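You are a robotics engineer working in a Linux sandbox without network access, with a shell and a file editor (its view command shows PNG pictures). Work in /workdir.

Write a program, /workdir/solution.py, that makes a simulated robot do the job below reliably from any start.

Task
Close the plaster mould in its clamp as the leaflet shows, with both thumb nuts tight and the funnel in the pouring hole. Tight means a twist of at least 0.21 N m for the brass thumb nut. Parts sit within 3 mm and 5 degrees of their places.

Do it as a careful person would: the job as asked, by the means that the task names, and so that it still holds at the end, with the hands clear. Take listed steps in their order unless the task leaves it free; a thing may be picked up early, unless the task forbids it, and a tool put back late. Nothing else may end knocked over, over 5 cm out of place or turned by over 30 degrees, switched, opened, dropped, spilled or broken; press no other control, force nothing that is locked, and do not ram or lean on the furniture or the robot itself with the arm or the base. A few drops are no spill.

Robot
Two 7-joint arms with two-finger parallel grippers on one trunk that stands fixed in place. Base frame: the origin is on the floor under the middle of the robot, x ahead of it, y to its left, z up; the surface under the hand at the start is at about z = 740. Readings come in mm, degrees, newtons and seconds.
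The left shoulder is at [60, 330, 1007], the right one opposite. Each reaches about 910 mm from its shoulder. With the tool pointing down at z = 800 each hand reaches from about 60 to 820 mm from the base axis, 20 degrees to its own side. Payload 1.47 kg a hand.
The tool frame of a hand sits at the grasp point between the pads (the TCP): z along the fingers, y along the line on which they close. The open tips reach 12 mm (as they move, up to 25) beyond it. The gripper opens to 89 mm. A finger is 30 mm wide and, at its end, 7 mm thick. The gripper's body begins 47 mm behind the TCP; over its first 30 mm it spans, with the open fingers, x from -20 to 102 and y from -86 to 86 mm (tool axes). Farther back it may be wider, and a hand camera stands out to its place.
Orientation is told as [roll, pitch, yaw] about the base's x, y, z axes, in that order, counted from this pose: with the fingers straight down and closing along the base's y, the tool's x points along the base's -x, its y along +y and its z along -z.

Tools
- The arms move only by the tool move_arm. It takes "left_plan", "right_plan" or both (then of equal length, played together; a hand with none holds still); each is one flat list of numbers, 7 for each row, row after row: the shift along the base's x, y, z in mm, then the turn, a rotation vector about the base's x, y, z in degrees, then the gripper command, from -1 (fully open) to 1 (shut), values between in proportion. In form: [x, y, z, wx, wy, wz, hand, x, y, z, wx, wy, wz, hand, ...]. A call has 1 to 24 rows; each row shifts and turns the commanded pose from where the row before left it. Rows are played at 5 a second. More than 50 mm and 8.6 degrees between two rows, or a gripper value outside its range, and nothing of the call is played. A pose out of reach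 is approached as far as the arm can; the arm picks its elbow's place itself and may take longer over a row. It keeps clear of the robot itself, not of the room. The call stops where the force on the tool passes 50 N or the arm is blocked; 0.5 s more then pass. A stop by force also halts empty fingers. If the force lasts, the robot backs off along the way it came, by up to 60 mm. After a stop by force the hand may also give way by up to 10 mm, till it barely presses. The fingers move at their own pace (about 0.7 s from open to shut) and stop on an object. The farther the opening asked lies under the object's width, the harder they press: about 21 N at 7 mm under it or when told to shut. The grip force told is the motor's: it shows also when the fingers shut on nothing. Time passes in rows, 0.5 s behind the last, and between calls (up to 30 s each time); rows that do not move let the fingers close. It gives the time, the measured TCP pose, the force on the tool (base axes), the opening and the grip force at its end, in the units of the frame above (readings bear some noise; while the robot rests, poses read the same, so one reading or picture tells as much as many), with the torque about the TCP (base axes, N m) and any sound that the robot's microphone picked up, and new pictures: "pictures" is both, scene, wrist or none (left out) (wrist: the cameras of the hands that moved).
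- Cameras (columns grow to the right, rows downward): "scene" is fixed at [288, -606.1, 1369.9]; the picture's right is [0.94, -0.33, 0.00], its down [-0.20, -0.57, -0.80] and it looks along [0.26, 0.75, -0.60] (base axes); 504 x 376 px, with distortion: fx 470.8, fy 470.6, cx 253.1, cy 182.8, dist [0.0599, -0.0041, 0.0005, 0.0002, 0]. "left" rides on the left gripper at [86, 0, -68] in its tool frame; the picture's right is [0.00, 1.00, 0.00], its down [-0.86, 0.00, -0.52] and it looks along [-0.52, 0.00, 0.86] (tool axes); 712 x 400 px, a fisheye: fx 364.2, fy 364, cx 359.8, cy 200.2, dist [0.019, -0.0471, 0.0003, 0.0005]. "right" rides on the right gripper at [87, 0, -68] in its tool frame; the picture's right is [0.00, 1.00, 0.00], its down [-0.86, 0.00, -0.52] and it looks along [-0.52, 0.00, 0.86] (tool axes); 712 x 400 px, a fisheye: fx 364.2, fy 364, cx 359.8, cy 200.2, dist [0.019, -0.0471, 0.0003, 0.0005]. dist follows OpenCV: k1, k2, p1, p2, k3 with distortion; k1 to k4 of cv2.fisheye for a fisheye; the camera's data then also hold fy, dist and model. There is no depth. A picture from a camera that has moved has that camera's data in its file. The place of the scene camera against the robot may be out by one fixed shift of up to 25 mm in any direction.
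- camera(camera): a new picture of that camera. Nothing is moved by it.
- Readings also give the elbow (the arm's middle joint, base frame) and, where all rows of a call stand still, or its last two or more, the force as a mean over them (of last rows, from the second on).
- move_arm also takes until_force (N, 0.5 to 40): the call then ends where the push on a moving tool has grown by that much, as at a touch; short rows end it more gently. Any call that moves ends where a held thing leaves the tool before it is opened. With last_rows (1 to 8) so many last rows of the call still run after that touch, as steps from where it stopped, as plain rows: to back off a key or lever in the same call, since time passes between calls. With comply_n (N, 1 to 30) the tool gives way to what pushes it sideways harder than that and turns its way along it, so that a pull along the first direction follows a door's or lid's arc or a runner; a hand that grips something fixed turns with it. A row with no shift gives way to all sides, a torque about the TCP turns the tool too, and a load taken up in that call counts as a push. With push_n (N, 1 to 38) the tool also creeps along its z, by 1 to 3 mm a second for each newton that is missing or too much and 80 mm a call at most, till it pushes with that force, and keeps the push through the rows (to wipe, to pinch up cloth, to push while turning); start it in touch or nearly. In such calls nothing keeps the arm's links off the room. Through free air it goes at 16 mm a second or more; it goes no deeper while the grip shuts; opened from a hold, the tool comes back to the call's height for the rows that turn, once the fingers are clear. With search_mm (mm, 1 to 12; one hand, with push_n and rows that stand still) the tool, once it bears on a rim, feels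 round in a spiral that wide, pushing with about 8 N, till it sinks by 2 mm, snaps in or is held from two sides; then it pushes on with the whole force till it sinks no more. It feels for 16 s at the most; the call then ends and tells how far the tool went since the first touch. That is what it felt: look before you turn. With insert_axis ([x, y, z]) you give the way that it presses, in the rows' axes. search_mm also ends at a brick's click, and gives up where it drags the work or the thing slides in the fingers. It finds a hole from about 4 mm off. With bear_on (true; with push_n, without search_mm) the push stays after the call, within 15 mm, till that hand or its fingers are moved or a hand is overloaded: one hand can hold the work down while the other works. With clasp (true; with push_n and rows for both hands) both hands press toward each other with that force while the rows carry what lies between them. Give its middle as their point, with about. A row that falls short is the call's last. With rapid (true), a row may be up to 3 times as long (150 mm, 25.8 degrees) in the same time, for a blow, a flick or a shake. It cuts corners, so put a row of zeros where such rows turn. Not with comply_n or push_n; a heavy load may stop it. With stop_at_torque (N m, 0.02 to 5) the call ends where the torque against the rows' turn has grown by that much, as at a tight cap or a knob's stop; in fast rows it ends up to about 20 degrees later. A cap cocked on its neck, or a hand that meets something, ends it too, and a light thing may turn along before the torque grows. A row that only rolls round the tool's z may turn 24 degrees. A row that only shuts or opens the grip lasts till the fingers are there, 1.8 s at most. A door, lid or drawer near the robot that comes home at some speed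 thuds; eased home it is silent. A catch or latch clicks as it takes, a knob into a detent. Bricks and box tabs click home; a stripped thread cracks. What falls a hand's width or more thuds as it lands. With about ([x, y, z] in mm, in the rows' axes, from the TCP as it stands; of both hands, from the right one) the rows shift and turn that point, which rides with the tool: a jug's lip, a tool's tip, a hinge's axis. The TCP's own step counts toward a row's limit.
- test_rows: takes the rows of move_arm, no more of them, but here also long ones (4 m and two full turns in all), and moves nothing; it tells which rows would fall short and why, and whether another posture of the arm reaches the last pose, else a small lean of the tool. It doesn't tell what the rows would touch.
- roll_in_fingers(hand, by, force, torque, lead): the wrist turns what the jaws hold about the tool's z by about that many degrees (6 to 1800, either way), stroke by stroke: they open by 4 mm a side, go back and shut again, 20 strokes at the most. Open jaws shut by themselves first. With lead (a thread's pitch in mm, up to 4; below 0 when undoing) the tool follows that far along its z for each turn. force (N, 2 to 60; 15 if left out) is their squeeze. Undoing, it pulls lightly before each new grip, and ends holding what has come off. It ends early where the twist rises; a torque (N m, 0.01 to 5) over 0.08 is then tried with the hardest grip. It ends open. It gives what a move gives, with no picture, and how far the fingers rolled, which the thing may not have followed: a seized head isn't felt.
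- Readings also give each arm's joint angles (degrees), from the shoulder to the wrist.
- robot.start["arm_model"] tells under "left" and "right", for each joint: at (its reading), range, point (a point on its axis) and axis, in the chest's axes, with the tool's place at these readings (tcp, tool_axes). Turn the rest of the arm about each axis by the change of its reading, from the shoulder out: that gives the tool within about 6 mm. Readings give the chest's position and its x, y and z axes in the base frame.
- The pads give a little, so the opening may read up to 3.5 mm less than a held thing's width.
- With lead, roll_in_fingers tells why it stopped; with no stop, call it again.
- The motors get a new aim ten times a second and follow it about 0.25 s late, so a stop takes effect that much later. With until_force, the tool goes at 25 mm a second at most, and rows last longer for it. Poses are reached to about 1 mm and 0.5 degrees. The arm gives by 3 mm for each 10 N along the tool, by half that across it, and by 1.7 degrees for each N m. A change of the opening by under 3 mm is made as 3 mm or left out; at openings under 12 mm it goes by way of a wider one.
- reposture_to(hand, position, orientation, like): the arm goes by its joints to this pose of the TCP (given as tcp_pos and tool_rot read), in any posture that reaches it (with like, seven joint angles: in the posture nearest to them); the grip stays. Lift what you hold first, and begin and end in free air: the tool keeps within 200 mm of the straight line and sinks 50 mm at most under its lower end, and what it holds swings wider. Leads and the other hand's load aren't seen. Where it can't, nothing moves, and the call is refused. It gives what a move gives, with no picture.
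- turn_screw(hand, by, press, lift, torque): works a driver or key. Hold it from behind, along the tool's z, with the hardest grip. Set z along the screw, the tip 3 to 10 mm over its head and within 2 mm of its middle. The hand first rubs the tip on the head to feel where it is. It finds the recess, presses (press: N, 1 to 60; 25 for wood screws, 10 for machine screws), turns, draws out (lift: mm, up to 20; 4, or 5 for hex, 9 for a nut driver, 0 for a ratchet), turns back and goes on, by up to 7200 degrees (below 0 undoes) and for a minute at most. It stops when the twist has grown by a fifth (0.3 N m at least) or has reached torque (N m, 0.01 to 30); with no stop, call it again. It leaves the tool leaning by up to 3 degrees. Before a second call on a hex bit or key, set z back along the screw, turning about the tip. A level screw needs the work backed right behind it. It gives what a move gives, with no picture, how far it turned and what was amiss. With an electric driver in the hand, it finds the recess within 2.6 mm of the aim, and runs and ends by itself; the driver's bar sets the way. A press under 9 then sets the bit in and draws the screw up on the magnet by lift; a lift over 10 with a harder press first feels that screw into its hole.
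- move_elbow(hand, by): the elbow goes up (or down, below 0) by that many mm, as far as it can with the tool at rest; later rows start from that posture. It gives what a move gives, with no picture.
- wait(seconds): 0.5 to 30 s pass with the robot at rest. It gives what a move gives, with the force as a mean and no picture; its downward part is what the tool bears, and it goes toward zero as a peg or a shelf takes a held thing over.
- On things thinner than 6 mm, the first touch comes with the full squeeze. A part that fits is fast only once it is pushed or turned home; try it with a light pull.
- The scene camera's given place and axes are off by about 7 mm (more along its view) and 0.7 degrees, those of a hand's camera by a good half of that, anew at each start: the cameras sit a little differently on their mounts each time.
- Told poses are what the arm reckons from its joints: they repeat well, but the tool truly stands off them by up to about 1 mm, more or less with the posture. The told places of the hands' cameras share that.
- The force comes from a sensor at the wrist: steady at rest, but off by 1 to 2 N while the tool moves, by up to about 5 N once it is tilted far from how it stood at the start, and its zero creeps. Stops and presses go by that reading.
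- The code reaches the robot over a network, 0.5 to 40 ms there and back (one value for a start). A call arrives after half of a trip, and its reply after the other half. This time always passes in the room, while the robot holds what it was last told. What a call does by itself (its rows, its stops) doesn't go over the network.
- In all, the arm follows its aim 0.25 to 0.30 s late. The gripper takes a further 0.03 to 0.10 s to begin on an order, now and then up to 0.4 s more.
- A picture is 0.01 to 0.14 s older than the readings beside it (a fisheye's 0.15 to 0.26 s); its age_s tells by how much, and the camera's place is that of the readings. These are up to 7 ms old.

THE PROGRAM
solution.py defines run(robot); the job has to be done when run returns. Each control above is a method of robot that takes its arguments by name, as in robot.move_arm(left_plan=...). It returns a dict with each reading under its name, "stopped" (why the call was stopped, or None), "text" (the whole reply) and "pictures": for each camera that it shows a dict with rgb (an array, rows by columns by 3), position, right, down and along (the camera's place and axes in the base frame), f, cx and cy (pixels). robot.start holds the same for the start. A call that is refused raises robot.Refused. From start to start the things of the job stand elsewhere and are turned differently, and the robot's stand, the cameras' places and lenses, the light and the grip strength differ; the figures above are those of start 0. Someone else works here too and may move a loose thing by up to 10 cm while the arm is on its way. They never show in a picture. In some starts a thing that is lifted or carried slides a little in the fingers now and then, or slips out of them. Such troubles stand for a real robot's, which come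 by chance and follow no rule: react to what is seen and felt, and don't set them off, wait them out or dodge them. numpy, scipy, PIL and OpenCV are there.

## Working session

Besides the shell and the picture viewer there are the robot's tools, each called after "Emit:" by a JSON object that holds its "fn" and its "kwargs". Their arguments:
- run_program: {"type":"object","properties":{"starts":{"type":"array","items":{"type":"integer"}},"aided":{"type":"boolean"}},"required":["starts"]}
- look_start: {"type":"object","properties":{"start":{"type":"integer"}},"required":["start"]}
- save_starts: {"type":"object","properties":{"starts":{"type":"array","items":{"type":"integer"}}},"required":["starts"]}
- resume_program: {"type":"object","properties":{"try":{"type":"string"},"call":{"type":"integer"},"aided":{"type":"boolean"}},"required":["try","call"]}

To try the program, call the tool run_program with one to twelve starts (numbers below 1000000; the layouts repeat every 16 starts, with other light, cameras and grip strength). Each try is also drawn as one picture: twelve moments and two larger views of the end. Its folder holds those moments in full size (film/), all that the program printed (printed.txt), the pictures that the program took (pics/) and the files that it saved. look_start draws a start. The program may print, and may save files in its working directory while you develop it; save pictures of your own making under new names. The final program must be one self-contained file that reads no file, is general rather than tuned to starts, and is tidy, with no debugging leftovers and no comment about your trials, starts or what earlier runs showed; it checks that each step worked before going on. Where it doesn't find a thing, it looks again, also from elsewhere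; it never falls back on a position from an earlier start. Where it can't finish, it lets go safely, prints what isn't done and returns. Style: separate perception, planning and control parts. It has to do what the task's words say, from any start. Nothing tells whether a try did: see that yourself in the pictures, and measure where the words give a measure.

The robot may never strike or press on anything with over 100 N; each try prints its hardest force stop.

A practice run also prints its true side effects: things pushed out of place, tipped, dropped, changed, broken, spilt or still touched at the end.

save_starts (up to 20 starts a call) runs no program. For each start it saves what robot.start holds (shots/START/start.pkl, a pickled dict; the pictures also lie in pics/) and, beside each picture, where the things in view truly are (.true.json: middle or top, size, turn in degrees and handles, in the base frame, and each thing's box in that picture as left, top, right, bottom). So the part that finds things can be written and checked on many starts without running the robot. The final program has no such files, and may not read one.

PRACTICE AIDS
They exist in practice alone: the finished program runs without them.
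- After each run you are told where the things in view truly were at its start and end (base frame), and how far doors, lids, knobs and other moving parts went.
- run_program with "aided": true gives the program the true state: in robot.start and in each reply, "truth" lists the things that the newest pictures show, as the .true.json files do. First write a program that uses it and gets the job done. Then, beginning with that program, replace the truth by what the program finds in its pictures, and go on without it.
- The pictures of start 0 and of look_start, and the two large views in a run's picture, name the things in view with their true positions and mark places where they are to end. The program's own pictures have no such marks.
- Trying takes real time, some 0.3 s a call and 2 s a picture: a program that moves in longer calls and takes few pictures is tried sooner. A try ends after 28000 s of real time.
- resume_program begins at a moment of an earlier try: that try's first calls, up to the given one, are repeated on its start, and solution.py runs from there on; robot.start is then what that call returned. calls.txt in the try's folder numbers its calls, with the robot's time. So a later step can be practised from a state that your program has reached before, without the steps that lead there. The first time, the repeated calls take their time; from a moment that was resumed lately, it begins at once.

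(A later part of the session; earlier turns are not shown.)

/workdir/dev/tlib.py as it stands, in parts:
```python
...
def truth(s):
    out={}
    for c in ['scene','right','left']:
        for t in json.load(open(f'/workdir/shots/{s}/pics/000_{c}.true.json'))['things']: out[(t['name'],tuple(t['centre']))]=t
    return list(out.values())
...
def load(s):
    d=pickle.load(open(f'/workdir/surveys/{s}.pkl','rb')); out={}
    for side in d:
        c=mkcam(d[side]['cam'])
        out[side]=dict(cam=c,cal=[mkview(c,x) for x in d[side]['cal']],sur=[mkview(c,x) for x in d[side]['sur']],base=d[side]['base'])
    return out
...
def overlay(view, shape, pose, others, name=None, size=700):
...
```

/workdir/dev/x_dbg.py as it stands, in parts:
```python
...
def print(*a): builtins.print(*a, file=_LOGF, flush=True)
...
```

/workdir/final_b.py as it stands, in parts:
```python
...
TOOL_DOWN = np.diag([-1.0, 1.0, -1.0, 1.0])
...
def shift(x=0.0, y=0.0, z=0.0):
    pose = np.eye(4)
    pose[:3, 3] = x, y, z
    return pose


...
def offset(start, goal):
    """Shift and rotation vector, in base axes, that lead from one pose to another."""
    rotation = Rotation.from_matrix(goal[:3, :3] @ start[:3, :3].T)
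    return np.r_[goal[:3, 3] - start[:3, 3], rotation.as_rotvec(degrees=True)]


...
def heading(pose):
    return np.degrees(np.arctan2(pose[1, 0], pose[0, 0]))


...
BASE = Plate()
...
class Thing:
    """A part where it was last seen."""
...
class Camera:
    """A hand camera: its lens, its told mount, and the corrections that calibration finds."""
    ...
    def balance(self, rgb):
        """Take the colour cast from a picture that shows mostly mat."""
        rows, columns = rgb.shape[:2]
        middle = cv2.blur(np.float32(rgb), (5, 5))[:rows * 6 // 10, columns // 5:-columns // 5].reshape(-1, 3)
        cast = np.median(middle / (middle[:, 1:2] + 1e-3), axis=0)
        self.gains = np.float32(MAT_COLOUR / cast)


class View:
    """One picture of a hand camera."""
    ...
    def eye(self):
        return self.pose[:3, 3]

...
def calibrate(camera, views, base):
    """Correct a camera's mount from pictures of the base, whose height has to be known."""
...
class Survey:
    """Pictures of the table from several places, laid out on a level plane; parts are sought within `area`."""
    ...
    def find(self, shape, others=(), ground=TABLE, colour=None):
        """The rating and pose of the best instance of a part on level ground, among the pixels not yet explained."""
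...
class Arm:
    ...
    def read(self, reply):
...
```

```bash
cd /workdir/dev; cat p5_job.py
```

```text
# Poses of the left hand as (x, y, z, yaw); the right hand's are their mirror images.
PARK = (360, 390, 1080, 40)
OVERVIEWS = [(480, 30, 1010, 10), (400, 70, 1060, 10), (570, 90, 990, 10)]
SURVEY_POSES = [(660, 80, 930, 5), (520, 80, 930, 5), (370, 70, 930, 5),
                (370, 250, 930, 15), (520, 310, 930, 20), (690, 280, 930, 20)]
SURVEY_SHIFTS = [(0, 0, 0, 0), (-30, 40, 15, 15), (10, -30, 20, 30)]

TIGHT_TORQUE, LEAST_TORQUE = 0.30, 0.24  # N m; a weak grip slips before the first is reached
PATIENCE = 12  # setbacks in a row before the job is given up
MOVES_PER_STEP = 10


class Job:
    """Works through the leaflet's steps with both arms, one at a time."""

    def __init__(self, robot):
        self.arms = {side: Arm(robot, side) for side in ("left", "right")}
        self.chains = {side: arm.chain for side, arm in self.arms.items()}
        self.scene = Scene()
        self.active = self.arms["left"]
        self.setbacks = (Trouble, robot.Refused)
        self.intent = []  # the tool's poses in the plan at hand
        self.tight = False

    # ---- Getting about

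    def terrain(self):
        return Terrain(self.scene.clutter, self.scene.things())

    def reach(self, arm, goal, opening=FULLY_OPEN):
        """Bring an empty hand to a pose, with the other arm parked."""
        self.park(*(other for other in self.arms.values() if other is not arm))
        self.active, arm.parked = arm, False
        arm.transit(goal, opening, self.terrain())

    def park(self, arm):
        if not arm.parked:
            arm.transit(arm.mirrored(*PARK), FULLY_OPEN, self.terrain())
            arm.parked = True

    def visit(self, slot):
        """Bring an open hand over a slot; returns the arm and its grip in the slot's frame."""
        plan = plan_visit(self.chains, self.scene, slot)
        if plan is None:
            raise Trouble(f"the place of the {slot.shape.name} is out of reach")
        arm, grip = self.arms[plan[0]], plan[1]
        tool = shift(z=HOVER + self.scene.height(slot)) @ self.scene.base.pose @ slot.pose @ grip
        self.intent = [tool]
        self.reach(arm, tool, slot.shape.width + FINGER_ROOM)
        return arm, grip

    # ---- Looking around

    def spot_base(self, arm):
        for overview in OVERVIEWS:
            self.reach(arm, arm.mirrored(*overview))
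            rating, pose = Survey([arm.look()]).find(BASE)
            if rating > LEAST_RATING:
                return Thing(BASE, pose)
        raise Trouble("the clamp's base is nowhere to be seen")

    def touch_plate(self, arm, base):
        """Learn the height of the base's plate with shut fingers; returns a view of them just over it."""
        spot = base.pose[:3, 3] + 15 * unit((arm.chain.shoulder - base.pose[:3, 3]) * (1, 1, 0))
        yaw = 10 + (arm.chain.outward * heading(base.pose) - 10) % 180
        touch = arm.upright(*spot[:2], TABLE + BASE.height + tip_reach(0), yaw)
        if arm.chain.solve(shift(z=70) @ touch) is None:
            return None
        self.reach(arm, shift(z=70) @ touch, 0)
        if arm.feel(shift(z=10) @ touch, 4.0, 5.0) or not arm.feel(shift(z=-8) @ touch, 2.5, 1.0):
            raise Trouble("the base's plate is not where it was seen")
        arm.rest()
        arm.shift_datum((touch[2, 3] - TOUCH_GIVE - arm.pose[2, 3]) * Z)
        arm.go(shift(z=3) @ touch)
        return arm.look()

    def calibrate_arm(self, arm):
        """Find the table's height by touch, and the camera's true mount from pictures of the base."""
        base = self.spot_base(arm)
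        fingers = self.touch_plate(arm, base)
        toward = (arm.chain.shoulder - base.pose[:3, 3]) * (1, 1, 0)
        spot = base.pose[:3, 3] + unit(toward) * max(0, np.linalg.norm(toward) - 660)
        views, tools = [], []
        for height, yaw in ((880, 170), (880, 90), (880, 10), (980, 10)):
            self.reach(arm, arm.upright(*spot[:2], height, yaw))
            views.append(arm.look())
            tools.append(arm.pose)
        arm.match_readings(views, tools)
        fit = calibrate(arm.camera, views, base)
        if not fit.good(0.85):
            raise Trouble(f"the {arm.side} camera could not be calibrated")
        if fingers:
            if np.linalg.norm((fingers.tool - fit.pose)[:2, 3]) > 30:
                raise Trouble("the fingers missed the middle of the base's plate")
            centre_on_fingers(fingers)
        self.scene.base = Thing(BASE, fit.pose)
        arm.calibrated = True

    def survey(self, attempt):
        """Picture the whole table with both hands, from other places each time, and find everything anew."""
        views = []
        for arm in sorted(self.arms.values(), key=lambda arm: arm is not self.active):
            if not arm.calibrated:
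                self.calibrate_arm(arm)
            for pose in OVERVIEWS[:1] + SURVEY_POSES:
                self.reach(arm, arm.mirrored(*np.add(pose, SURVEY_SHIFTS[attempt % len(SURVEY_SHIFTS)])))
                views.append(arm.look())
        if not self.scene.update(Survey(views)):
            raise Trouble("the clamp's base is nowhere to be seen")

    def inspect(self, arm, slot):
        """See from two heights whether the slot under the open hand has its part."""
        views = [arm.look()]
        arm.rise()
        return self.scene.review(slot, [*views, arm.look()])

    # ---- Moving one part

    def spot(self, arm, thing):
        """Find a thing anew under the hand; returns the view."""
        view = arm.look()
        fit = refind(thing, view, self.scene.things(thing))
        if not fit.good(least_support(thing)):
            raise Trouble(f"the {thing.shape.name} is not where it was")
        thing.pose = fit.pose
        return view

    def slide(self, plan):
        """Slide a thing along the table with shut fingertips on its top."""
        arm, thing = self.arms[plan.side], plan.thing
        in_part, self.intent = inverse(thing.pose) @ plan.tool, [plan.tool]
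        self.reach(arm, shift(z=HOVER) @ plan.tool, 0)
        self.spot(arm, thing)
        arm.go(shift(z=HOVER) @ thing.pose @ in_part)
        if not arm.feel(shift(z=-0.7 * thing.shape.height) @ thing.pose @ in_part, 3.0, 3.0):
            raise Trouble(f"the {thing.shape.name} is not under the fingers")
        arm.drag(plan.by)
        arm.go(shift(z=HOVER) @ arm.aim, stride=10.0)
        thing.pose = shift(*plan.by) @ thing.pose
        self.spot(arm, thing)

    def close_in(self, arm, move):
        """Bring open fingers around the move's thing; returns False if it lies so far off that it needs a new plan."""
        thing, shape = move.thing, move.thing.shape
        thing.pose, in_part = move.pose, inverse(move.pose) @ move.pick
        others = self.scene.things(thing)
        self.reach(arm, shift(z=CARRY_HEIGHT - TABLE) @ move.pick, shape.width + FINGER_ROOM)
        above = self.spot(arm, thing)
        if np.linalg.norm(offset(move.pose, thing.pose)) > 7:
            return False
        arm.settle(shift(z=HOVER) @ thing.pose @ in_part, 0.8, 2)
        if arm.feel(shift(z=0.7) @ thing.pose @ in_part, 4.0, 4.0):
            raise Trouble(f"a finger met something beside the {shape.name}")
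        close = arm.look()
        options = dict(reaches=(7, 5, 3, 2, 2), others=others, tolerance=1.5)
        if not fit_resting(thing, [close], 1.5, **options).good(least_support(thing)):
            raise Trouble(f"the {shape.name} is not between the fingers")
        thing.pose = fit_resting(thing, [close, above], 1.5, **options).pose
        arm.settle(thing.pose @ in_part, 0.6, 2)
        return True

    def grasp(self, arm, move):
        """Shut the fingers, which centres the thing between them, and see how it then lies in the tool."""
        thing, shape = move.thing, move.thing.shape
        others = self.scene.things(thing)
        arm.grip(0)
        view = arm.look()
        if not arm.holds(shape):
            arm.grip(shape.width + FINGER_ROOM)
            raise Trouble(f"the fingers did not close on the {shape.name}")
        held = placed(inverse(move.grip), apply(inverse(view.tool), thing.pose[:3, 3]) * (1, 0, 1))
        fit = fit_pose(shape.held(arm.opening), view.tool @ held, [view], (1, 0.2, 0.1, 0.3, 0.3, 0.5),
                       (5, 3, 2, 2), others, level_frame(view.tool), 1.5)
        arm.load = Thing(shape, inverse(view.tool) @ fit.pose if fit.good(least_support(thing)) else held)
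        self.scene.loose.remove(thing)

    def carry(self, arm, goal):
        """Lift the held part and bring it over its goal."""
        shape, held = arm.load.shape, arm.load.pose
        skin = np.vstack([gripper_skin(shape.width), apply(held, part_skin(shape))])
        arm.go(raised(arm.aim, skin, CARRY_HEIGHT), stride=15.0)
        arm.glide(raised(shift(z=25) @ goal @ inverse(held), skin, CARRY_HEIGHT), skin, self.terrain())

    def check_load(self, arm, view):
        """Follow how the held part lies in the fingers; returns whether it was seen there."""
        if not arm.holds(arm.load.shape):
            raise Trouble(f"the {arm.load.shape.name} has slipped")
        fit = fit_held(arm.load, view, self.scene.things())
        if fit.good(0.3):
            arm.load.pose = fit.pose
        return fit.good(0.3)

    def aim_at(self, arm, slot):
        """Look at the held part and at its seat; returns the tool's pose with the part seated."""
        view = arm.look()
        if not self.check_load(arm, view):
            raise Trouble(f"the {slot.shape.name} is not seen between the fingers")
        part = Thing(slot.shape, view.tool @ arm.load.pose)
        if not self.scene.refit([view], slot.guide, [part]):
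            raise Trouble("the clamp is not where it was")
        return aligned(slot.shape, self.scene.seat(slot), part.pose) @ inverse(arm.load.pose)

    def lower_into(self, arm, slot):
        """Bring the held part down into its slot by sight, and by feel if it catches."""
        if arm.feel(shift(z=slot.entry + 8) @ self.aim_at(arm, slot), 5.0, 5.0):
            raise Trouble(f"something is in the way of the {slot.shape.name}")
        tool = self.aim_at(arm, slot)
        home, allowance = shift(z=slot.start) @ tool, min(0.7 * (slot.entry - slot.start), 3.5)
        arm.settle(shift(z=slot.entry + 3) @ tool)
        arm.feel(shift(z=-3) @ home, 4.0, 1.2)
        if slot.start or offset(home, arm.pose)[2] > 1.0:
            arm.press()
        if offset(home, arm.pose)[2] > min(allowance, 2.5):
            arm.seek()
        miss = offset(home, arm.pose)
        if miss[2] > allowance or np.hypot(*miss[:2]) > slot.shape.width / 2:
            raise Trouble(f"the {slot.shape.name} does not go into its place")

    @staticmethod
    def release(arm, shape):
        arm.grip(shape.width + FINGER_ROOM)
        arm.load = None
        arm.go(shift(z=HOVER) @ arm.aim, stride=10.0)

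    def leave(self, arm, slot):
        """Let go of a part in its slot, and see that it sits there."""
        self.release(arm, slot.shape)
        if not self.inspect(arm, slot):
            raise Trouble(f"the {slot.shape.name} does not sit in its place")

    def let_down(self, arm):
        """Lower the held part until it rests on something, and let go."""
        lowest = apply(arm.aim, gripper_skin(arm.load.shape.width))[:, 2].min()
        arm.feel(shift(z=TABLE - lowest) @ arm.aim, 3.0, 1.0)
        self.release(arm, arm.load.shape)

    def set_down(self, arm, goal):
        """Put the held part on the table."""
        shape = arm.load.shape
        self.check_load(arm, arm.look())
        tool = raised(goal @ inverse(arm.load.pose), gripper_skin(shape.width), TABLE)
        arm.feel(shift(z=8) @ tool, 4.0, 4.0)
        self.let_down(arm)
        self.scene.loose.append(Thing(shape, goal))

    def perform(self, move):
        arm, slot = self.arms[move.side], move.goal.slot
        self.intent = [move.pick, move.goal.pose @ move.grip]
        if not self.close_in(arm, move):
            return
        self.grasp(arm, move)
        self.carry(arm, move.goal.pose)
        if slot:
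            self.lower_into(arm, slot)
            self.run_down(arm, slot.start)
            self.leave(arm, slot)
        else:
            self.set_down(arm, move.goal.pose)

    # ---- The nuts

    @staticmethod
    def run_down(arm, height):
        """Spin a nut down until it just meets the bar, which then stays level while the other one goes on."""
        while height > 0.4:
            rolled, twist = arm.screw((height - 0.2) / THREAD_PITCH * 360, TIGHT_TORQUE)
            if twist or rolled < 6:
                return
            height -= rolled / 360 * THREAD_PITCH

    def straddle(self, slot):
        """Bring open fingers around a nut on its stud; returns the arm."""
        arm, grip = self.visit(slot)
        if not self.scene.review(slot, [arm.look()]):
            raise Trouble("a nut is not on its stud")
        tool = shift(z=self.scene.height(slot) + 0.5) @ self.scene.base.pose @ slot.pose @ grip
        arm.settle(shift(z=18) @ tool, 0.8, 2)
        if arm.feel(tool, 4.0, 3.0):
            raise Trouble("a finger met something beside a nut")
        arm.settle(tool)
        return arm

    def tighten(self, slots):
        """Tighten the nuts in turn, until each has held the torque twice running while down on the bar."""
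        for slot in slots:
            if self.scene.height(slot) > 2.0:
                arm = self.straddle(slot)
                self.run_down(arm, self.scene.height(slot))
                self.leave(arm, slot)
        streak = 0
        for slot in itertools.islice(itertools.cycle(slots), 10):
            arm = self.straddle(slot)
            _, twist = arm.screw(720, TIGHT_TORQUE)
            self.leave(arm, slot)
            streak = streak + 1 if twist >= LEAST_TORQUE and self.scene.height(slot) < 2.5 else 0
            if streak == 2 * len(slots):
                self.tight = True
                return
        raise Trouble("the nuts do not get tight")

    # ---- The whole job

    def check_slots(self, step):
        """Parts that are missing from the table, or lie right over their slots, may be in them already."""
        scene = self.scene
        for slot in scene.vacancies(step):
            loose, stock = scene.loose, scene.stock(slot.shape)
            near = 20 if slot.shape.turned else 4
            there = [thing for thing in stock if np.linalg.norm(thing.middle()[:2] - scene.seat(slot)[:2, 3]) < near]
            if there or len(stock) < len(scene.vacancies(step)):
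                scene.loose = [thing for thing in loose if thing not in there]
                if not self.inspect(self.visit(slot)[0], slot):
                    scene.loose = loose

    def do_step(self, step):
        """Fill one step's slots."""
        shape = step[0].shape
        self.check_slots(step)
        for _ in range(MOVES_PER_STEP):
            if not self.scene.vacancies(step):
                return
            plan = plan_step(self.chains, self.scene, self.scene.vacancies(step))
            if plan is None:
                raise Trouble(f"no {shape.name} is seen within reach")
            if isinstance(plan, Slide):
                self.slide(plan)
            else:
                self.perform(plan)
        raise Trouble(f"the {shape.name} does not get to its place")

    def empty_hand(self):
        """After a setback, put a part that is still held on the table, or else down where it is, and lift the hand."""
        arm = self.active
        arm.rest()
        if arm.load and arm.opening > 3:
            goal = plan_set_down(self.chains, self.scene, arm.side, arm.load, arm.pose @ arm.load.pose)
            if goal is not None:
                with contextlib.suppress(*self.setbacks):
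                    self.carry(arm, goal)
                    self.set_down(arm, goal)
        if arm.load and arm.opening > 3:
            self.let_down(arm)
        arm.load = None
        arm.rise()

    def work(self):
        """Do the job, with a new look at the table after each setback."""
        progress, last_progress = 0, 0
        for attempt in itertools.count():
            try:
                self.empty_hand()
                self.survey(attempt)
                for step in STEPS:
                    self.do_step(step)
                    if step[0].shape is NUT and not self.tight:
                        self.tighten(step[::-1])
                return
            except self.setbacks as setback:
                print(f"Setback: {setback}.")
                self.scene.mishaps += self.intent
                self.intent = []
            if len(self.scene.fitted) > progress:
                progress, last_progress = len(self.scene.fitted), attempt
            if attempt - last_progress >= PATIENCE:
                return

    def finish(self):
        """Take the hands away and tell how far the job got."""
        try:
            self.empty_hand()
            self.park(self.active)
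        except self.setbacks as setback:
            print(f"The hands could not be taken away: {setback}.")
        undone = [f"a {slot.shape.name} is not in its place" for slot in self.scene.vacancies()]
        undone += [] if self.tight else ["the nuts are not tight"]
        print("Not done: " + "; ".join(undone) + "." if undone else "The mould is closed, clamped and has its funnel.")


def run(robot):
    job = Job(robot)
    try:
        job.work()
    finally:
        job.finish()
```

```bash
cd /workdir/dev; cat p4_ctrl.py x_dbg.py tlib.py t_rev.py t_sv.py mk.sh; cat /workdir/runs/035_start201/printed.txt | head -30; head -60 /workdir/runs/035_start201/calls.txt | cut -c1-160
```

```text
# ======================================================================================
# Control
# ======================================================================================

FULLY_OPEN = 88.8
TOUCH_GIVE = 0.5
PRESS_FORCE = 8.0
DRAG_FORCE = 5.0


class Trouble(Exception):
    """A step did not go as planned; the job may be taken up again after a new look."""


class Arm:
    """One arm with its gripper and camera. Heights are counted so that the table lies at TABLE."""

    def __init__(self, robot, side):
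        self.robot, self.side = robot, side
        self.chain = Chain(robot.start, side)
        self.datum = np.zeros(3)
        self.calibrated = self.parked = False
        self.load = None
        self.read(robot.start)
        self.aim = self.pose
        self.asked_opening = FULLY_OPEN
        self.camera = Camera(robot.start["pictures"][side], self.pose)
        self.camera.balance(robot.start["pictures"][side]["rgb"])

    def read(self, reply):
        self.reply = reply
        self.pose = shift(*self.datum) @ shift(*reply[self.side + "_tcp_pos"])
        self.pose[:3, :3] = Rotation.from_euler("xyz", reply[self.side + "_tool_rot"], degrees=True).as_matrix()
        self.pose = self.pose @ TOOL_DOWN
        self.joints = np.array(reply[self.side + "_joint angles"])
        self.opening = reply[self.side + "_width"]
        return reply["stopped"]

    def play(self, steps, **options):
        """Play rows of shift and turn; returns why the robot stopped early, or None."""
        command = float(np.clip(1 - 2 * self.asked_opening / FULLY_OPEN, -1, 1))
        for first in range(0, len(steps), 24):
            rows = steps[first:first + 24]
            plan = [value for step in rows for value in (*map(float, step), command)]
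            stopped = self.read(self.robot.move_arm(**{self.side + "_plan": plan}, **options))
            if stopped:
                self.aim = self.pose
                return stopped
            for step in rows:
                self.aim = moved(self.aim, step)
        return None

    def follow(self, poses, stride=40.0, **options):
        """Go through the poses, `stride` mm a row at most."""
        steps = []
        for start, goal in zip([self.aim, *poses], poses):
            step = offset(start, goal)
            count = int(max(np.linalg.norm(step[:3]) / stride, np.linalg.norm(step[3:]) / 8.0)) + 1
            steps += [step / count] * count
        return self.play(steps, **options)

    def go(self, *poses, stride=40.0):
        """Move through free air."""
        for path in (poses, poses[-1:]):
            stopped = self.follow(path, stride)
            if stopped:
                raise Trouble(f"the {self.side} arm was {stopped}")
            if np.linalg.norm(offset(self.pose, poses[-1])) < 3:
                return
            self.aim = self.pose
        raise Trouble(f"the {self.side} arm fell short of its pose")

    def feel(self, goal, force=3.0, stride=1.5):
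        """Creep toward a pose until the tool meets something; returns whether it did."""
        stopped = self.follow([goal], stride, until_force=force)
        if stopped and "as was asked" not in stopped:
            raise Trouble(f"the {self.side} arm was {stopped}")
        return bool(stopped)

    def settle(self, goal, across=0.45, tries=3):
        """Go to a pose by the readings, working off the error that the joints' friction leaves."""
        for attempt in range(tries):
            error = offset(self.pose, goal)
            if np.hypot(*error[:2]) < across and abs(error[2]) < 0.8 and np.linalg.norm(error[3:]) < 0.5:
                break
            self.aim = moved(goal, -error * (0.7 if attempt else 1.0))
            self.go(goal, stride=12.0)
        self.aim = goal

    def press(self, rows=14, **options):
        """Press the held part straight down."""
        stopped = self.play([np.zeros(6)] * rows, push_n=PRESS_FORCE, insert_axis=[0, 0, -1], **options)
        self.aim = self.pose
        if self.opening < 3:
            raise Trouble(f"the {self.side} arm was {stopped}")

    def drag(self, by):
        """Move sideways while pressing lightly on what lies under the fingertips."""
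        rows = int(np.linalg.norm(by) / 4)
        stopped = self.play([np.r_[by / rows, 0, 0, 0]] * rows, push_n=DRAG_FORCE, insert_axis=[0, 0, -1])
        self.aim = self.pose
        if stopped:
            raise Trouble(f"the {self.side} arm was {stopped}")

    def seek(self):
        """Press down and feel round until the held part sinks into its place."""
        self.press(2, search_mm=3)

    def screw(self, degrees, torque):
        """Turn what lies between the fingers clockwise; returns how far, and the twist that stopped it, if any."""
        stopped = self.read(self.robot.roll_in_fingers(
            hand=self.side, by=float(np.clip(degrees, 6, 1800)), force=15, torque=torque, lead=THREAD_PITCH)) or ""
        self.aim, self.asked_opening, self.load = self.pose, self.opening, None
        slipping = re.search(r"about ([\d.]+) N m", stopped)
        twist = torque if "torque asked" in stopped else float(slipping[1]) if slipping else 0.0
        return self.reply["fingers rolled"], twist

    def posture(self, pose):
        joints = self.chain.solve(pose)
        if joints is None:
            raise Trouble(f"a pose is out of the {self.side} arm's reach")
        return joints

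    def glide(self, goal, skin, terrain):
        """Go to a pose on a line that keeps the given points on the tool over everything."""
        path = self.chain.sweep(self.aim, self.joints, goal, self.posture(goal))
        self.go(*[terrain.skirt(raised(pose, skin, CARRY_HEIGHT), skin) for pose in path[:-1]], goal)

    def travel(self, goal, terrain):
        """Go by the joints to a pose in free air, into the posture with the elbow up."""
        joints, skin = self.posture(goal), gripper_skin(30.0)
        if any(terrain.headroom(apply(pose, skin)) < 25 for pose in self.chain.swing(self.joints, joints)):
            return self.glide(goal, skin, terrain)
        angles = Rotation.from_matrix((goal @ TOOL_DOWN)[:3, :3]).as_euler("xyz", degrees=True)
        try:
            stopped = self.read(self.robot.reposture_to(
                hand=self.side, position=(goal[:3, 3] - self.datum).tolist(),
                orientation=angles.tolist(), like=joints.tolist()))
        except self.robot.Refused:
            return self.glide(goal, skin, terrain)
        self.aim = self.pose if stopped else goal
        if stopped:
            raise Trouble(f"the {self.side} arm was {stopped}")

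    def rise(self):
        high = self.chain.overhead(self.aim)
        if high[2, 3] > self.aim[2, 3] + 1:
            self.go(high)

    def transit(self, goal, opening, terrain):
        """Go up, over and down to a pose, with empty fingers."""
        self.rise()
        self.grip(opening)
        high = self.chain.overhead(goal)
        high = goal if self.chain.solve(high) is None else high
        self.travel(high, terrain)
        if high[2, 3] > goal[2, 3] + 1:
            self.go(goal, stride=25.0)

    def holds(self, shape):
        return abs(self.opening - shape.width + 1) < 3.5

    def grip(self, opening):
        if opening != self.asked_opening:
            self.asked_opening = opening
            self.play([np.zeros(6)])

    def shift_datum(self, by):
        self.datum += by
        self.read(self.reply)
        self.aim = shift(*by) @ self.aim

    def match_readings(self, views, tools):
        """Remove the fixed offset between the tool's readings and the camera's, from pictures at several yaws."""
        design = np.vstack([np.c_[np.eye(3)[:, :2], tool[:3, :3]] for tool in tools])
        gaps = np.concatenate([view.told[:3, 3] - tool[:3, 3] for view, tool in zip(views, tools)])
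        numbers = np.linalg.lstsq(design, gaps, rcond=None)[0]
        self.shift_datum(np.r_[numbers[:2], 0.0])
        self.camera.mount[:3, 3] = numbers[2:]

    def rest(self):
        self.read(self.robot.wait(seconds=0.5))

    def look(self):
        self.rest()
        picture = self.robot.camera(camera=self.side)["pictures"][self.side]
        return View(self.camera, picture, self.opening, self.datum[2])

    def upright(self, x, y, z, yaw):
        """A pose with the fingers down; the yaw counts outward, which is the way the wrist can turn."""
        return shift(x, y, z) @ turn(Z, self.chain.outward * yaw) @ TOOL_DOWN

    def mirrored(self, x, y, z, yaw):
        return self.upright(x, self.chain.outward * y, z, yaw)



import pickle, time, sys, builtins
_LOGF = open('log.txt', 'w')
def print(*a): builtins.print(*a, file=_LOGF, flush=True)
say = builtins.print
np.set_printoptions(precision=2, suppress=True, linewidth=170)
class Proxy:
    def __init__(self, robot): self._r = robot; self.n = 0; self.start = robot.start; self.Refused = robot.Refused
    def __getattr__(self, k):
        f = getattr(self._r, k)
        def g(**kw):
            self.n += 1
            return f(**kw)
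        return g
ROBOT = [None]; QUIET = [False]; NPIC = [0]
def overlay(view, shape, pose, others, name):
    rel = inverse(view.pose) @ pose
    tr = trace_edges(view, shape, rel, 2, others)
    if not len(tr.points): return
    px = view.camera.project(apply(rel, tr.points)); ok = tr.found & (np.abs(tr.misses(view.camera, rel)) < 1.5)
    lo = np.maximum(px.min(0) - 40, 0).astype(int); hi = np.minimum(px.max(0) + 40, (712, 400)).astype(int)
    k = int(np.clip(700 / (hi - lo).max(), 1, 6))
    im = cv2.resize(np.uint8(np.clip(view.image[lo[1]:hi[1], lo[0]:hi[0], ::-1], 0, 255)), None, fx=k, fy=k, interpolation=cv2.INTER_CUBIC)
    for p, o in zip(px, ok): cv2.circle(im, tuple(int(v) for v in ((p - lo + 0.5) * k - 0.5).round()), 1, (0, 255, 0) if o else (0, 0, 255), -1)
    cv2.imwrite(name, im)
_fit_pose = fit_pose
def fit_pose(shape, pose, views, slack, reaches=(8, 5, 3, 2, 2), others=(), axes=None, tolerance=1.0):
    fit = _fit_pose(shape, pose, views, slack, reaches, others, axes, tolerance)
    if tolerance != 1.8 and views and not QUIET[0]: record(shape, pose, views, fit, slack, reaches, others, axes)
    return fit
def record(shape, pose, views, fit, slack, reaches, others, axes):
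    if True:
        NPIC[0] += 1; name = f'f{NPIC[0]:03d}_{shape.name.split()[0 if "half" in shape.name else -1]}'
        A = np.eye(4) if axes is None else axes
        mid = shift(z=shape.height / 2); d = offset(inverse(A) @ pose @ mid, inverse(A) @ fit.pose @ mid)
        print(f'   [{ROBOT[0].n}] {name} {"hand" if axes is not None else "rest"} d={d} s={fit.support:.2f} n={fit.count}')
        overlay(views[0], shape, fit.pose, others, name + '.png')
        v = views[0]
        pickle.dump(dict(shape=shape.name, pose=pose, fit=fit.pose, slack=slack, reaches=reaches, axes=axes, others=[(o.shape.name, o.pose) for o in others],
                         view=dict(told=v.told, rgb=np.uint8((v.image / v.camera.gains).round()), opening=v.opening), cam=dict(v.camera.__dict__)), open(name + '.pkl', 'wb'))
SHAPES = {s.name: s for s in (BASE, BLUE, PINK, BAR, HOLDER, PIN, NUT, FUNNEL)}
SLOTS = [s for st in STEPS for s in st]
def save_state(job, extra=None):
    sc = job.scene
    st = dict(start={k: v for k, v in ROBOT[0].start.items() if k != 'truth'}, n=ROBOT[0].n, active=job.active and job.active.side, extra=extra, tight=job.tight, mishaps=sc.mishaps,
              arms={s: dict(datum=a.datum, aim=a.aim, asked=a.asked_opening, load=a.load and (a.load.shape.name, a.load.pose), cam=dict(a.camera.__dict__)) for s, a in job.arms.items()},
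              base=sc.base.pose, fitted={SLOTS.index(k): v for k, v in sc.fitted.items()}, loose=[(t.shape.name, t.pose) for t in sc.loose], clutter=np.float16(sc.clutter))
    pickle.dump(st, open(f'state{ROBOT[0].n}.pkl', 'wb')); print('STATE', ROBOT[0].n)
def load_state(robot, path):
    st = pickle.load(open(path, 'rb')); now = robot.start; robot.start = st['start']; robot.n = st['n']
    job = Job(robot); sc = job.scene
    for s, a in job.arms.items():
        d = st['arms'][s]; a.datum = d['datum']; a.aim = d['aim']; a.asked_opening = d['asked']; a.camera.__dict__.update(d['cam']); a.calibrated = True; a.load = d.get('load') and Thing(SHAPES[d['load'][0]], d['load'][1])
    for a in job.arms.values(): a.rest()
    job.active = job.arms[st['active']]
    for a in job.arms.values(): a.parked = a is not job.active
    sc.base = Thing(BASE, st['base']); sc.fitted = {SLOTS[k]: v for k, v in st['fitted'].items()}
    sc.loose = [Thing(SHAPES[n], p) for n, p in st['loose']]; sc.clutter = np.float32(st['clutter'])
    job.tight = st.get('tight', False); sc.mishaps = st.get('mishaps', [])
    return job, st['extra']
_settle = Arm.settle
def settle(self, goal, *a, **kw):
    log = []; play = self.play
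    def p(steps, **o):
        r = play(steps, **o); e = offset(goal, self.pose); log.append('(%.1f %.1f %.1f %.1f)' % (*e[:3], np.linalg.norm(e[3:]))); return r
    self.play = p
    try: _settle(self, goal, *a, **kw)
    finally: del self.play
    print('   settle', ''.join(log))
Arm.settle = settle

LOG = []
def note(*a):
    line = ' '.join(str(x) for x in a); LOG.append(line); print(f'[{ROBOT[0].n}]', line)
def wrap(cls, name, before=None, after=None):
    f = getattr(cls, name)
    def g(self, *a, **k):
        if before: before(self, *a, **k)
        r = f(self, *a, **k)
        if after: after(self, r, *a, **k)
        return r
    setattr(cls, name, g)
tilt_of = lambda tool: angle_between(tool[:3, 2], -Z)
short = lambda shape: shape.name.split()[0 if 'half' in shape.name else -1]
_plan_step = plan_step
def plan_step(chains, scene, slots):
    t = time.process_time(); m = _plan_step(chains, scene, slots); t = time.process_time() - t
    if isinstance(m, Slide): note(f'{short(m.thing.shape)}:{m.side[0]} SLIDE {m.by.round()} t{tilt_of(m.tool):.0f} {t:.0f}s')
    elif m: note(f'{short(m.thing.shape)}:{m.side[0]}' + (f' c{m.cost:.0f}' if m.cost > 2 else '') + (f' t{tilt_of(m.pick):.0f}/{tilt_of(m.goal.pose @ m.grip):.0f}' if tilt_of(m.pick) > 1 else '') + ('' if m.goal.slot else f' STAGE{m.goal.pose[:2,3].round()} up{m.goal.pose[2,2]:.1f}') + (f' {t:.0f}s' if t > 5 else ''))
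    return m
def dump_views(views, name):
    pickle.dump([dict(told=v.told, rgb=np.uint8((v.image / v.camera.gains).round()), opening=v.opening, cam=dict(v.camera.__dict__)) for v in views], open(name, 'wb'))
def after_update(self, r, survey):
    note('survey', r, 'missing', sorted(set(short(s.shape) for s in self.vacancies() if sum(t.shape is s.shape for t in self.loose) < sum(o.shape is s.shape for o in self.vacancies()))))
    for t in self.loose: print('      ', t.shape.name, t.middle().round(1), f'yaw {heading(t.pose):.0f} up {t.pose[2,2]:.2f}')
def before_update(self, survey):
    dump_views(survey.views, f'survey{ROBOT[0].n}.pkl')
    pickle.dump(dict(base=self.base.pose, fitted={SLOTS.index(k): v for k, v in self.fitted.items()}), open(f'before{ROBOT[0].n}.pkl', 'wb'))
wrap(Scene, 'update', before_update, after_update)
wrap(Job, 'survey', None, lambda self, r, *a: save_state(self))
wrap(Job, 'leave', None, lambda self, r, *a: save_state(self))
wrap(Job, 'set_down', None, lambda self, r, *a: save_state(self))
wrap(Arm, 'press', lambda self, *a, **k: setattr(self, 'z1', self.pose), lambda self, r, *a, **k: print('   press', offset(self.z1, self.pose), self.reply[self.side + "_wrist_force"], self.reply['stopped']))
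wrap(Arm, 'seek', lambda self: setattr(self, 'z0', self.pose), lambda self, r: note('seek', offset(self.z0, self.pose)[:3].round(1)))
wrap(Arm, 'screw', None, lambda self, r, d, t: (note(f'scr{r[0]:.0f}' + (f'/{r[1]}' if r[1] else '') + (f' ({self.reply["stopped"]})' if self.reply["stopped"] and not r[1] else ''))))
wrap(Arm, 'feel', None, lambda self, r, goal, *a, **k: print(f'   feel {r}', offset(goal, self.pose), self.reply[self.side + "_wrist_force"]))
_fit_held = fit_held
def fit_held(load, view, others=()):
    QUIET[0] = True; fit = _fit_held(load, view, others); QUIET[0] = False
    record(load.shape.held(view.opening), view.tool @ load.pose, [view], Fit(view.tool @ fit.pose, fit.support, fit.count), 'held', (), others, view.tool)
    mid = shift(z=load.shape.height / 2); d = offset(load.pose @ mid, fit.pose @ mid)
    if np.linalg.norm(d) > 1.2: note('slid', d.round(1), f's{fit.support:.2f}')
    return fit
_init = Trouble.__init__
def trouble_init(self, *a): _init(self, *a); note('!!', *a)
Trouble.__init__ = trouble_init
def summary():
    say(' | '.join(LOG))
_run = run
def run(robot):
    ROBOT[0] = Proxy(robot)
    try: _run(ROBOT[0])
    finally: summary()
import sys,time,pickle,json,re
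src=''.join(open(f'/workdir/dev/{n}.py').read() for n in ('p0_head','p1_parts','p2_percep','p3_plan')); exec(compile(src,'all','exec'))
open('/tmp/all.py','w').write(src)
np.set_printoptions(precision=2,suppress=True,linewidth=170)
def truth(s):
    out={}
    for c in ['scene','right','left']:
        for t in json.load(open(f'/workdir/shots/{s}/pics/000_{c}.true.json'))['things']: out[(t['name'],tuple(t['centre']))]=t
    return list(out.values())
def mkcam(d):
    c=Camera.__new__(Camera); c.__dict__.update(d); return c
def mkview(c,d):
    v=View.__new__(View); v.camera=c; v.opening=d['opening']; v.told=d['told']; v.image=np.float32(d['rgb'])*c.gains; return v
def load(s):
    d=pickle.load(open(f'/workdir/surveys/{s}.pkl','rb')); out={}
    for side in d:
        c=mkcam(d[side]['cam'])
        out[side]=dict(cam=c,cal=[mkview(c,x) for x in d[side]['cal']],sur=[mkview(c,x) for x in d[side]['sur']],base=d[side]['base'])
    return out
KEY={'clamp base':'clamp base','blue half':'blue','pink half':'pink','clamp bar':'clamp bar','pin holder':'pin holder','guide pin':'guide pin','thumb nut':'thumb nut','funnel':'funnel'}
SHAPES = {s.name: s for s in (BASE, BLUE, PINK, BAR, HOLDER, PIN, NUT, FUNNEL)}
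def loadfit(path):
    d=pickle.load(open(path,'rb')); d['v']=mkview(mkcam(d['cam']),d['view']); d['shape']=SHAPES[d['shape']]; d['others']=[Thing(SHAPES[n],p) for n,p in d['others']]; return d
def overlay(view, shape, pose, others, name=None, size=700):
    rel = inverse(view.pose) @ pose
    tr = trace_edges(view, shape, rel, 2, others)
    px = view.camera.project(apply(rel, tr.points)); ok = tr.found & (np.abs(tr.misses(view.camera, rel)) < 1.5)
    lo = np.maximum(px.min(0) - 40, 0).astype(int); hi = np.minimum(px.max(0) + 40, (712, 400)).astype(int)
    k = int(np.clip(size / (hi - lo).max(), 1, 6))
    im = cv2.resize(np.uint8(np.clip(view.image[lo[1]:hi[1], lo[0]:hi[0], ::-1], 0, 255)), None, fx=k, fy=k, interpolation=cv2.INTER_CUBIC)
    for p, o in zip(px, ok): cv2.circle(im, tuple(int(v) for v in ((p - lo + 0.5) * k - 0.5).round()), 1, (0, 255, 0) if o else (0, 0, 255), -1)
    if name: cv2.imwrite(name, im)
    return im
__name__='x'
exec(open('t_reach.py').read())
from PIL import Image
def pic(run,name):
    d=json.load(open(f'../runs/{run}/pics/{name}.json')); d['rgb']=np.array(Image.open(f'../runs/{run}/pics/{name}.png').convert('RGB')); return d
_fp=fit_pose
def fit_pose(shape,pose,views,*a,**k):
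    f=_fp(shape,pose,views,*a,**k); m=shift(z=shape.height/2); print('  ',shape.name,offset(pose@m,f.pose@m),'%.2f'%f.support,f.count); FITS.append((shape,f,k.get('others',()))); return f
ims=[]
for run,dev,names,side,k,opening in (('033_start164','034_start164',('268_right','271_right'),'right',3,65),('033_start167','034_start167',('543_left','546_left'),'left',7,53)):
    st,sc,ch=loadstate(f'../runs/{dev}/state109.pkl'); a=st['arms'][side]; cam=mkcam(a['cam']); FITS=[]
    views=[View(cam,pic(run,n),opening,a['datum'][2]) for n in names]
    sc.fitted={s:s.pose for s in SLOTS[:k]}; sc.loose=[]
    print(sc.review(SLOTS[k],views)); sh,f,o=FITS[-1]
    ims+=[cv2.resize(overlay(v,sh,f.pose,o),(380,380)) for v in views]
cv2.imwrite('/tmp/m.png',np.hstack(ims))
exec(open('tlib.py').read())
SLOTS=[s for st in STEPS for s in st]
def loadsurvey(run,n):
    ds=pickle.load(open(f'../runs/{run}/survey{n}.pkl','rb')); b=pickle.load(open(f'../runs/{run}/before{n}.pkl','rb'))
    cams={}; views=[mkview(cams.setdefault(d['cam']['correction'].tobytes(),mkcam(d['cam'])),d) for d in ds]; sc=Scene(); sc.base=Thing(BASE,b['base']); sc.fitted={SLOTS[k]:v for k,v in b['fitted'].items()}
    return sc,Survey(views)
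if __name__=='__main__':
    conf=Survey.confirm
    def c(self,shape,pose,others):
        r,p=conf(self,shape,pose,others)
        if shape is PIN:
            m=self.match(shape,p,0)[0]; print('   pin',Thing(shape,p).middle().round(1),'up %.0f rating %.2f match %.2f support %.2f'%(p[2,2],r,m,r*r/max(m,1e-3)),len(self.watchers(p[:3,3])))
        return r,p
    Survey.confirm=c
    for a in sys.argv[1:]:
        run,n=a.split(':'); sc,sv=loadsurvey('023_start'+run,n); print(a); sc.update(sv)
        print([(t.shape.name,t.middle().round(0)) for t in sc.loose if t.shape in (PIN,NUT)])
#!/bin/bash
cd /workdir/dev; cat p0_head.py p1_parts.py p2_percep.py p3_plan.py p4_ctrl.py p5_job.py "$@" > ../solution.py; python3 -m py_compile ../solution.py && wc -l ../solution.py
Setback: the left camera could not be calibrated.
Setback: the left camera could not be calibrated.
Setback: the left camera could not be calibrated.
Setback: the left camera could not be calibrated.
Setback: the left camera could not be calibrated.
Setback: the left camera could not be calibrated.
Setback: the left camera could not be calibrated.
Setback: the left camera could not be calibrated.
Setback: the left camera could not be calibrated.
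Setback: the left camera could not be calibrated.
Setback: the left camera could not be calibrated.
Setback: the left camera could not be calibrated.
Setback: the left camera could not be calibrated.
Not done: a blue half is not in its place; a guide pin is not in its place; a guide pin is not in its place; a pink half is not in its place; a clamp bar is not in its place; a thumb nut is not in its place; a thumb nut is not in its place; a funnel is not in its place; the nuts are not tight.
1 1.1 s wait
2 3.5 s reposture_to
3 4.9 s reposture_to
4 5.9 s wait
5 6.0 s camera
6 8.0 s move_arm
7 10.3 s reposture_to
8 11.4 s move_arm
9 14.6 s move_arm
10 17.7 s move_arm
11 18.7 s wait
12 19.4 s move_arm
13 20.4 s wait
14 20.4 s camera
15 21.9 s move_arm
16 23.3 s move_arm
17 25.6 s reposture_to
18 26.5 s move_arm
19 27.5 s wait
20 27.5 s camera
21 28.4 s move_arm
22 30.7 s reposture_to
23 31.6 s move_arm
24 32.6 s wait
25 32.6 s camera
26 33.5 s move_arm
27 35.8 s reposture_to
28 36.5 s move_arm
29 37.5 s wait
30 37.5 s camera
31 38.5 s move_arm
32 39.5 s reposture_to
33 40.5 s wait
34 40.5 s camera
35 41.6 s wait
36 43.4 s reposture_to
37 44.4 s wait
38 44.4 s camera
39 46.5 s move_arm
40 48.8 s reposture_to
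41 49.9 s move_arm
42 53.0 s move_arm
43 56.2 s move_arm
44 57.2 s wait
45 58.2 s move_arm
46 59.2 s wait
47 59.2 s camera
48 60.7 s move_arm
49 62.0 s move_arm
50 64.3 s reposture_to
51 65.2 s move_arm
52 66.2 s wait
53 66.2 s camera
54 67.0 s move_arm
55 69.3 s reposture_to
56 70.2 s move_arm
57 71.2 s wait
58 71.2 s camera
59 72.0 s move_arm
60 74.3 s reposture_to
```

Emit:
{"fn": "save_starts", "kwargs": {"starts": [201,207,1000,1001,1002,1003,1004,1005,1006,1007,1008,1009,1010,1011,1012,1013,1014,1015,1016,1017]}}

```text
shots/201: start.pkl, pics/000_scene.true.json, pics/000_right.true.json, pics/000_left.true.json
shots/207: start.pkl, pics/000_scene.true.json, pics/000_right.true.json, pics/000_left.true.json
shots/1000: start.pkl, pics/000_scene.true.json, pics/000_right.true.json, pics/000_left.true.json
shots/1001: start.pkl, pics/000_scene.true.json, pics/000_right.true.json, pics/000_left.true.json
shots/1002: start.pkl, pics/000_scene.true.json, pics/000_right.true.json, pics/000_left.true.json
shots/1003: start.pkl, pics/000_scene.true.json, pics/000_right.true.json, pics/000_left.true.json
shots/1004: start.pkl, pics/000_scene.true.json, pics/000_right.true.json, pics/000_left.true.json
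shots/1005: start.pkl, pics/000_scene.true.json, pics/000_right.true.json, pics/000_left.true.json
shots/1006: start.pkl, pics/000_scene.true.json, pics/000_right.true.json, pics/000_left.true.json
shots/1007: start.pkl, pics/000_scene.true.json, pics/000_right.true.json, pics/000_left.true.json
shots/1008: start.pkl, pics/000_scene.true.json, pics/000_right.true.json, pics/000_left.true.json
shots/1009: start.pkl, pics/000_scene.true.json, pics/000_right.true.json, pics/000_left.true.json
shots/1010: start.pkl, pics/000_scene.true.json, pics/000_right.true.json, pics/000_left.true.json
shots/1011: start.pkl, pics/000_scene.true.json, pics/000_right.true.json, pics/000_left.true.json
shots/1012: start.pkl, pics/000_scene.true.json, pics/000_right.true.json, pics/000_left.true.json
shots/1013: start.pkl, pics/000_scene.true.json, pics/000_right.true.json, pics/000_left.true.json
shots/1014: start.pkl, pics/000_scene.true.json, pics/000_right.true.json, pics/000_left.true.json
shots/1015: start.pkl, pics/000_scene.true.json, pics/000_right.true.json, pics/000_left.true.json
shots/1016: start.pkl, pics/000_scene.true.json, pics/000_right.true.json, pics/000_left.true.json
shots/1017: start.pkl, pics/000_scene.true.json, pics/000_right.true.json, pics/000_left.true.json
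```

```bash
cd /workdir; ls runs/035_start201/pics | head -30; cat runs/035_start201/pics/020_left.json 2>/dev/null; nproc; df -h /workdir | tail -1
```

```text
000_left.json
000_left.png
000_right.json
000_right.png
000_scene.json
000_scene.png
006_left.json
006_left.png
017_left.json
017_left.png
024_left.json
024_left.png
030_left.json
030_left.png
036_left.json
036_left.png
041_left.json
041_left.png
045_left.json
045_left.png
057_left.json
057_left.png
064_left.json
064_left.png
070_left.json
070_left.png
076_left.json
076_left.png
080_left.json
080_left.png
2
/dev/vda        252G   18G   64G  22% /
```

```bash
cd /workdir/dev; cat > t_201.py <<'E'
exec(open('tlib.py').read())
from PIL import Image
def pic(run,name):
    d=json.load(open(f'../runs/{run}/pics/{name}.json')); d['rgb']=np.array(Image.open(f'../runs/{run}/pics/{name}.png').convert('RGB')); return d
st=pickle.load(open('../shots/201/start.pkl','rb'))
pose=shift(*st['left_tcp_pos']); pose[:3,:3]=Rotation.from_euler('xyz',st['left_tool_rot'],degrees=True).as_matrix(); pose=pose@TOOL_DOWN
cam=Camera(st['pictures']['left'],pose); cam.balance(st['pictures']['left']['rgb']); print(cam.gains,cam.focal,cam.centre,cam.distortion)
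print([ (t['name'],t['centre'],t.get('turn'),t.get('yaw')) for t in truth(201) if 'base' in t['name']])
run='035_start201'
v=View(cam,pic(run,'006_left'),88.8,0); r,p=Survey([v]).find(BASE); print(r,p[:3,3],heading(p))
ims=[]
for datum in (-3,-1.5,0,1.5,3):
    cam.correction=np.eye(4)
    views=[View(cam,pic(run,n+'_left'),88.8,datum) for n in ('024','030','036','041')]
    f=calibrate(cam,views,Thing(BASE,p)); print(datum,f.support,f.count,f.pose[:3,3],heading(f.pose),offset(np.eye(4),cam.correction))
    if datum==0: ims=[cv2.resize(overlay(v,BASE,f.pose,()),(700,450)) for v in views]
cv2.imwrite('/tmp/m.png',np.vstack([np.hstack(ims[:2]),np.hstack(ims[2:])]))
E
python3 t_201.py
```

```text
[1.03 1.   0.95] [364.2 364. ] [359.8 200.2] [ 0.02 -0.05  0.    0.  ]
[('mould clamp base', [596.0, -65.0, 774.0], None, -91.0)]
0.8073717504997908 [605.32 -65.01 740.  ] 88.95241866857857
-3 0.9802197802197802 1338 [595.57 -65.89 740.  ] 88.86023110726056 [-0.28 -5.13 -0.1   0.34 -0.11 -0.15]
-1.5 0.9802197802197802 1338 [595.57 -65.89 740.  ] 88.86019629374162 [-0.28 -5.91  1.18  0.34 -0.11 -0.15]
0 0.633480825958702 859 [607.06 -64.15 740.  ] 88.78467894885478 [-0.36  3.22  8.73  0.34 -0.16 -0.09]
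1.5 0.633480825958702 859 [607.07 -64.15 740.  ] 88.78471130839999 [-0.37  2.45 10.01  0.34 -0.16 -0.09]
3 0.633480825958702 859 [607.07 -64.16 740.  ] 88.78460305091012 [-0.37  1.67 11.29  0.34 -0.16 -0.09]
```

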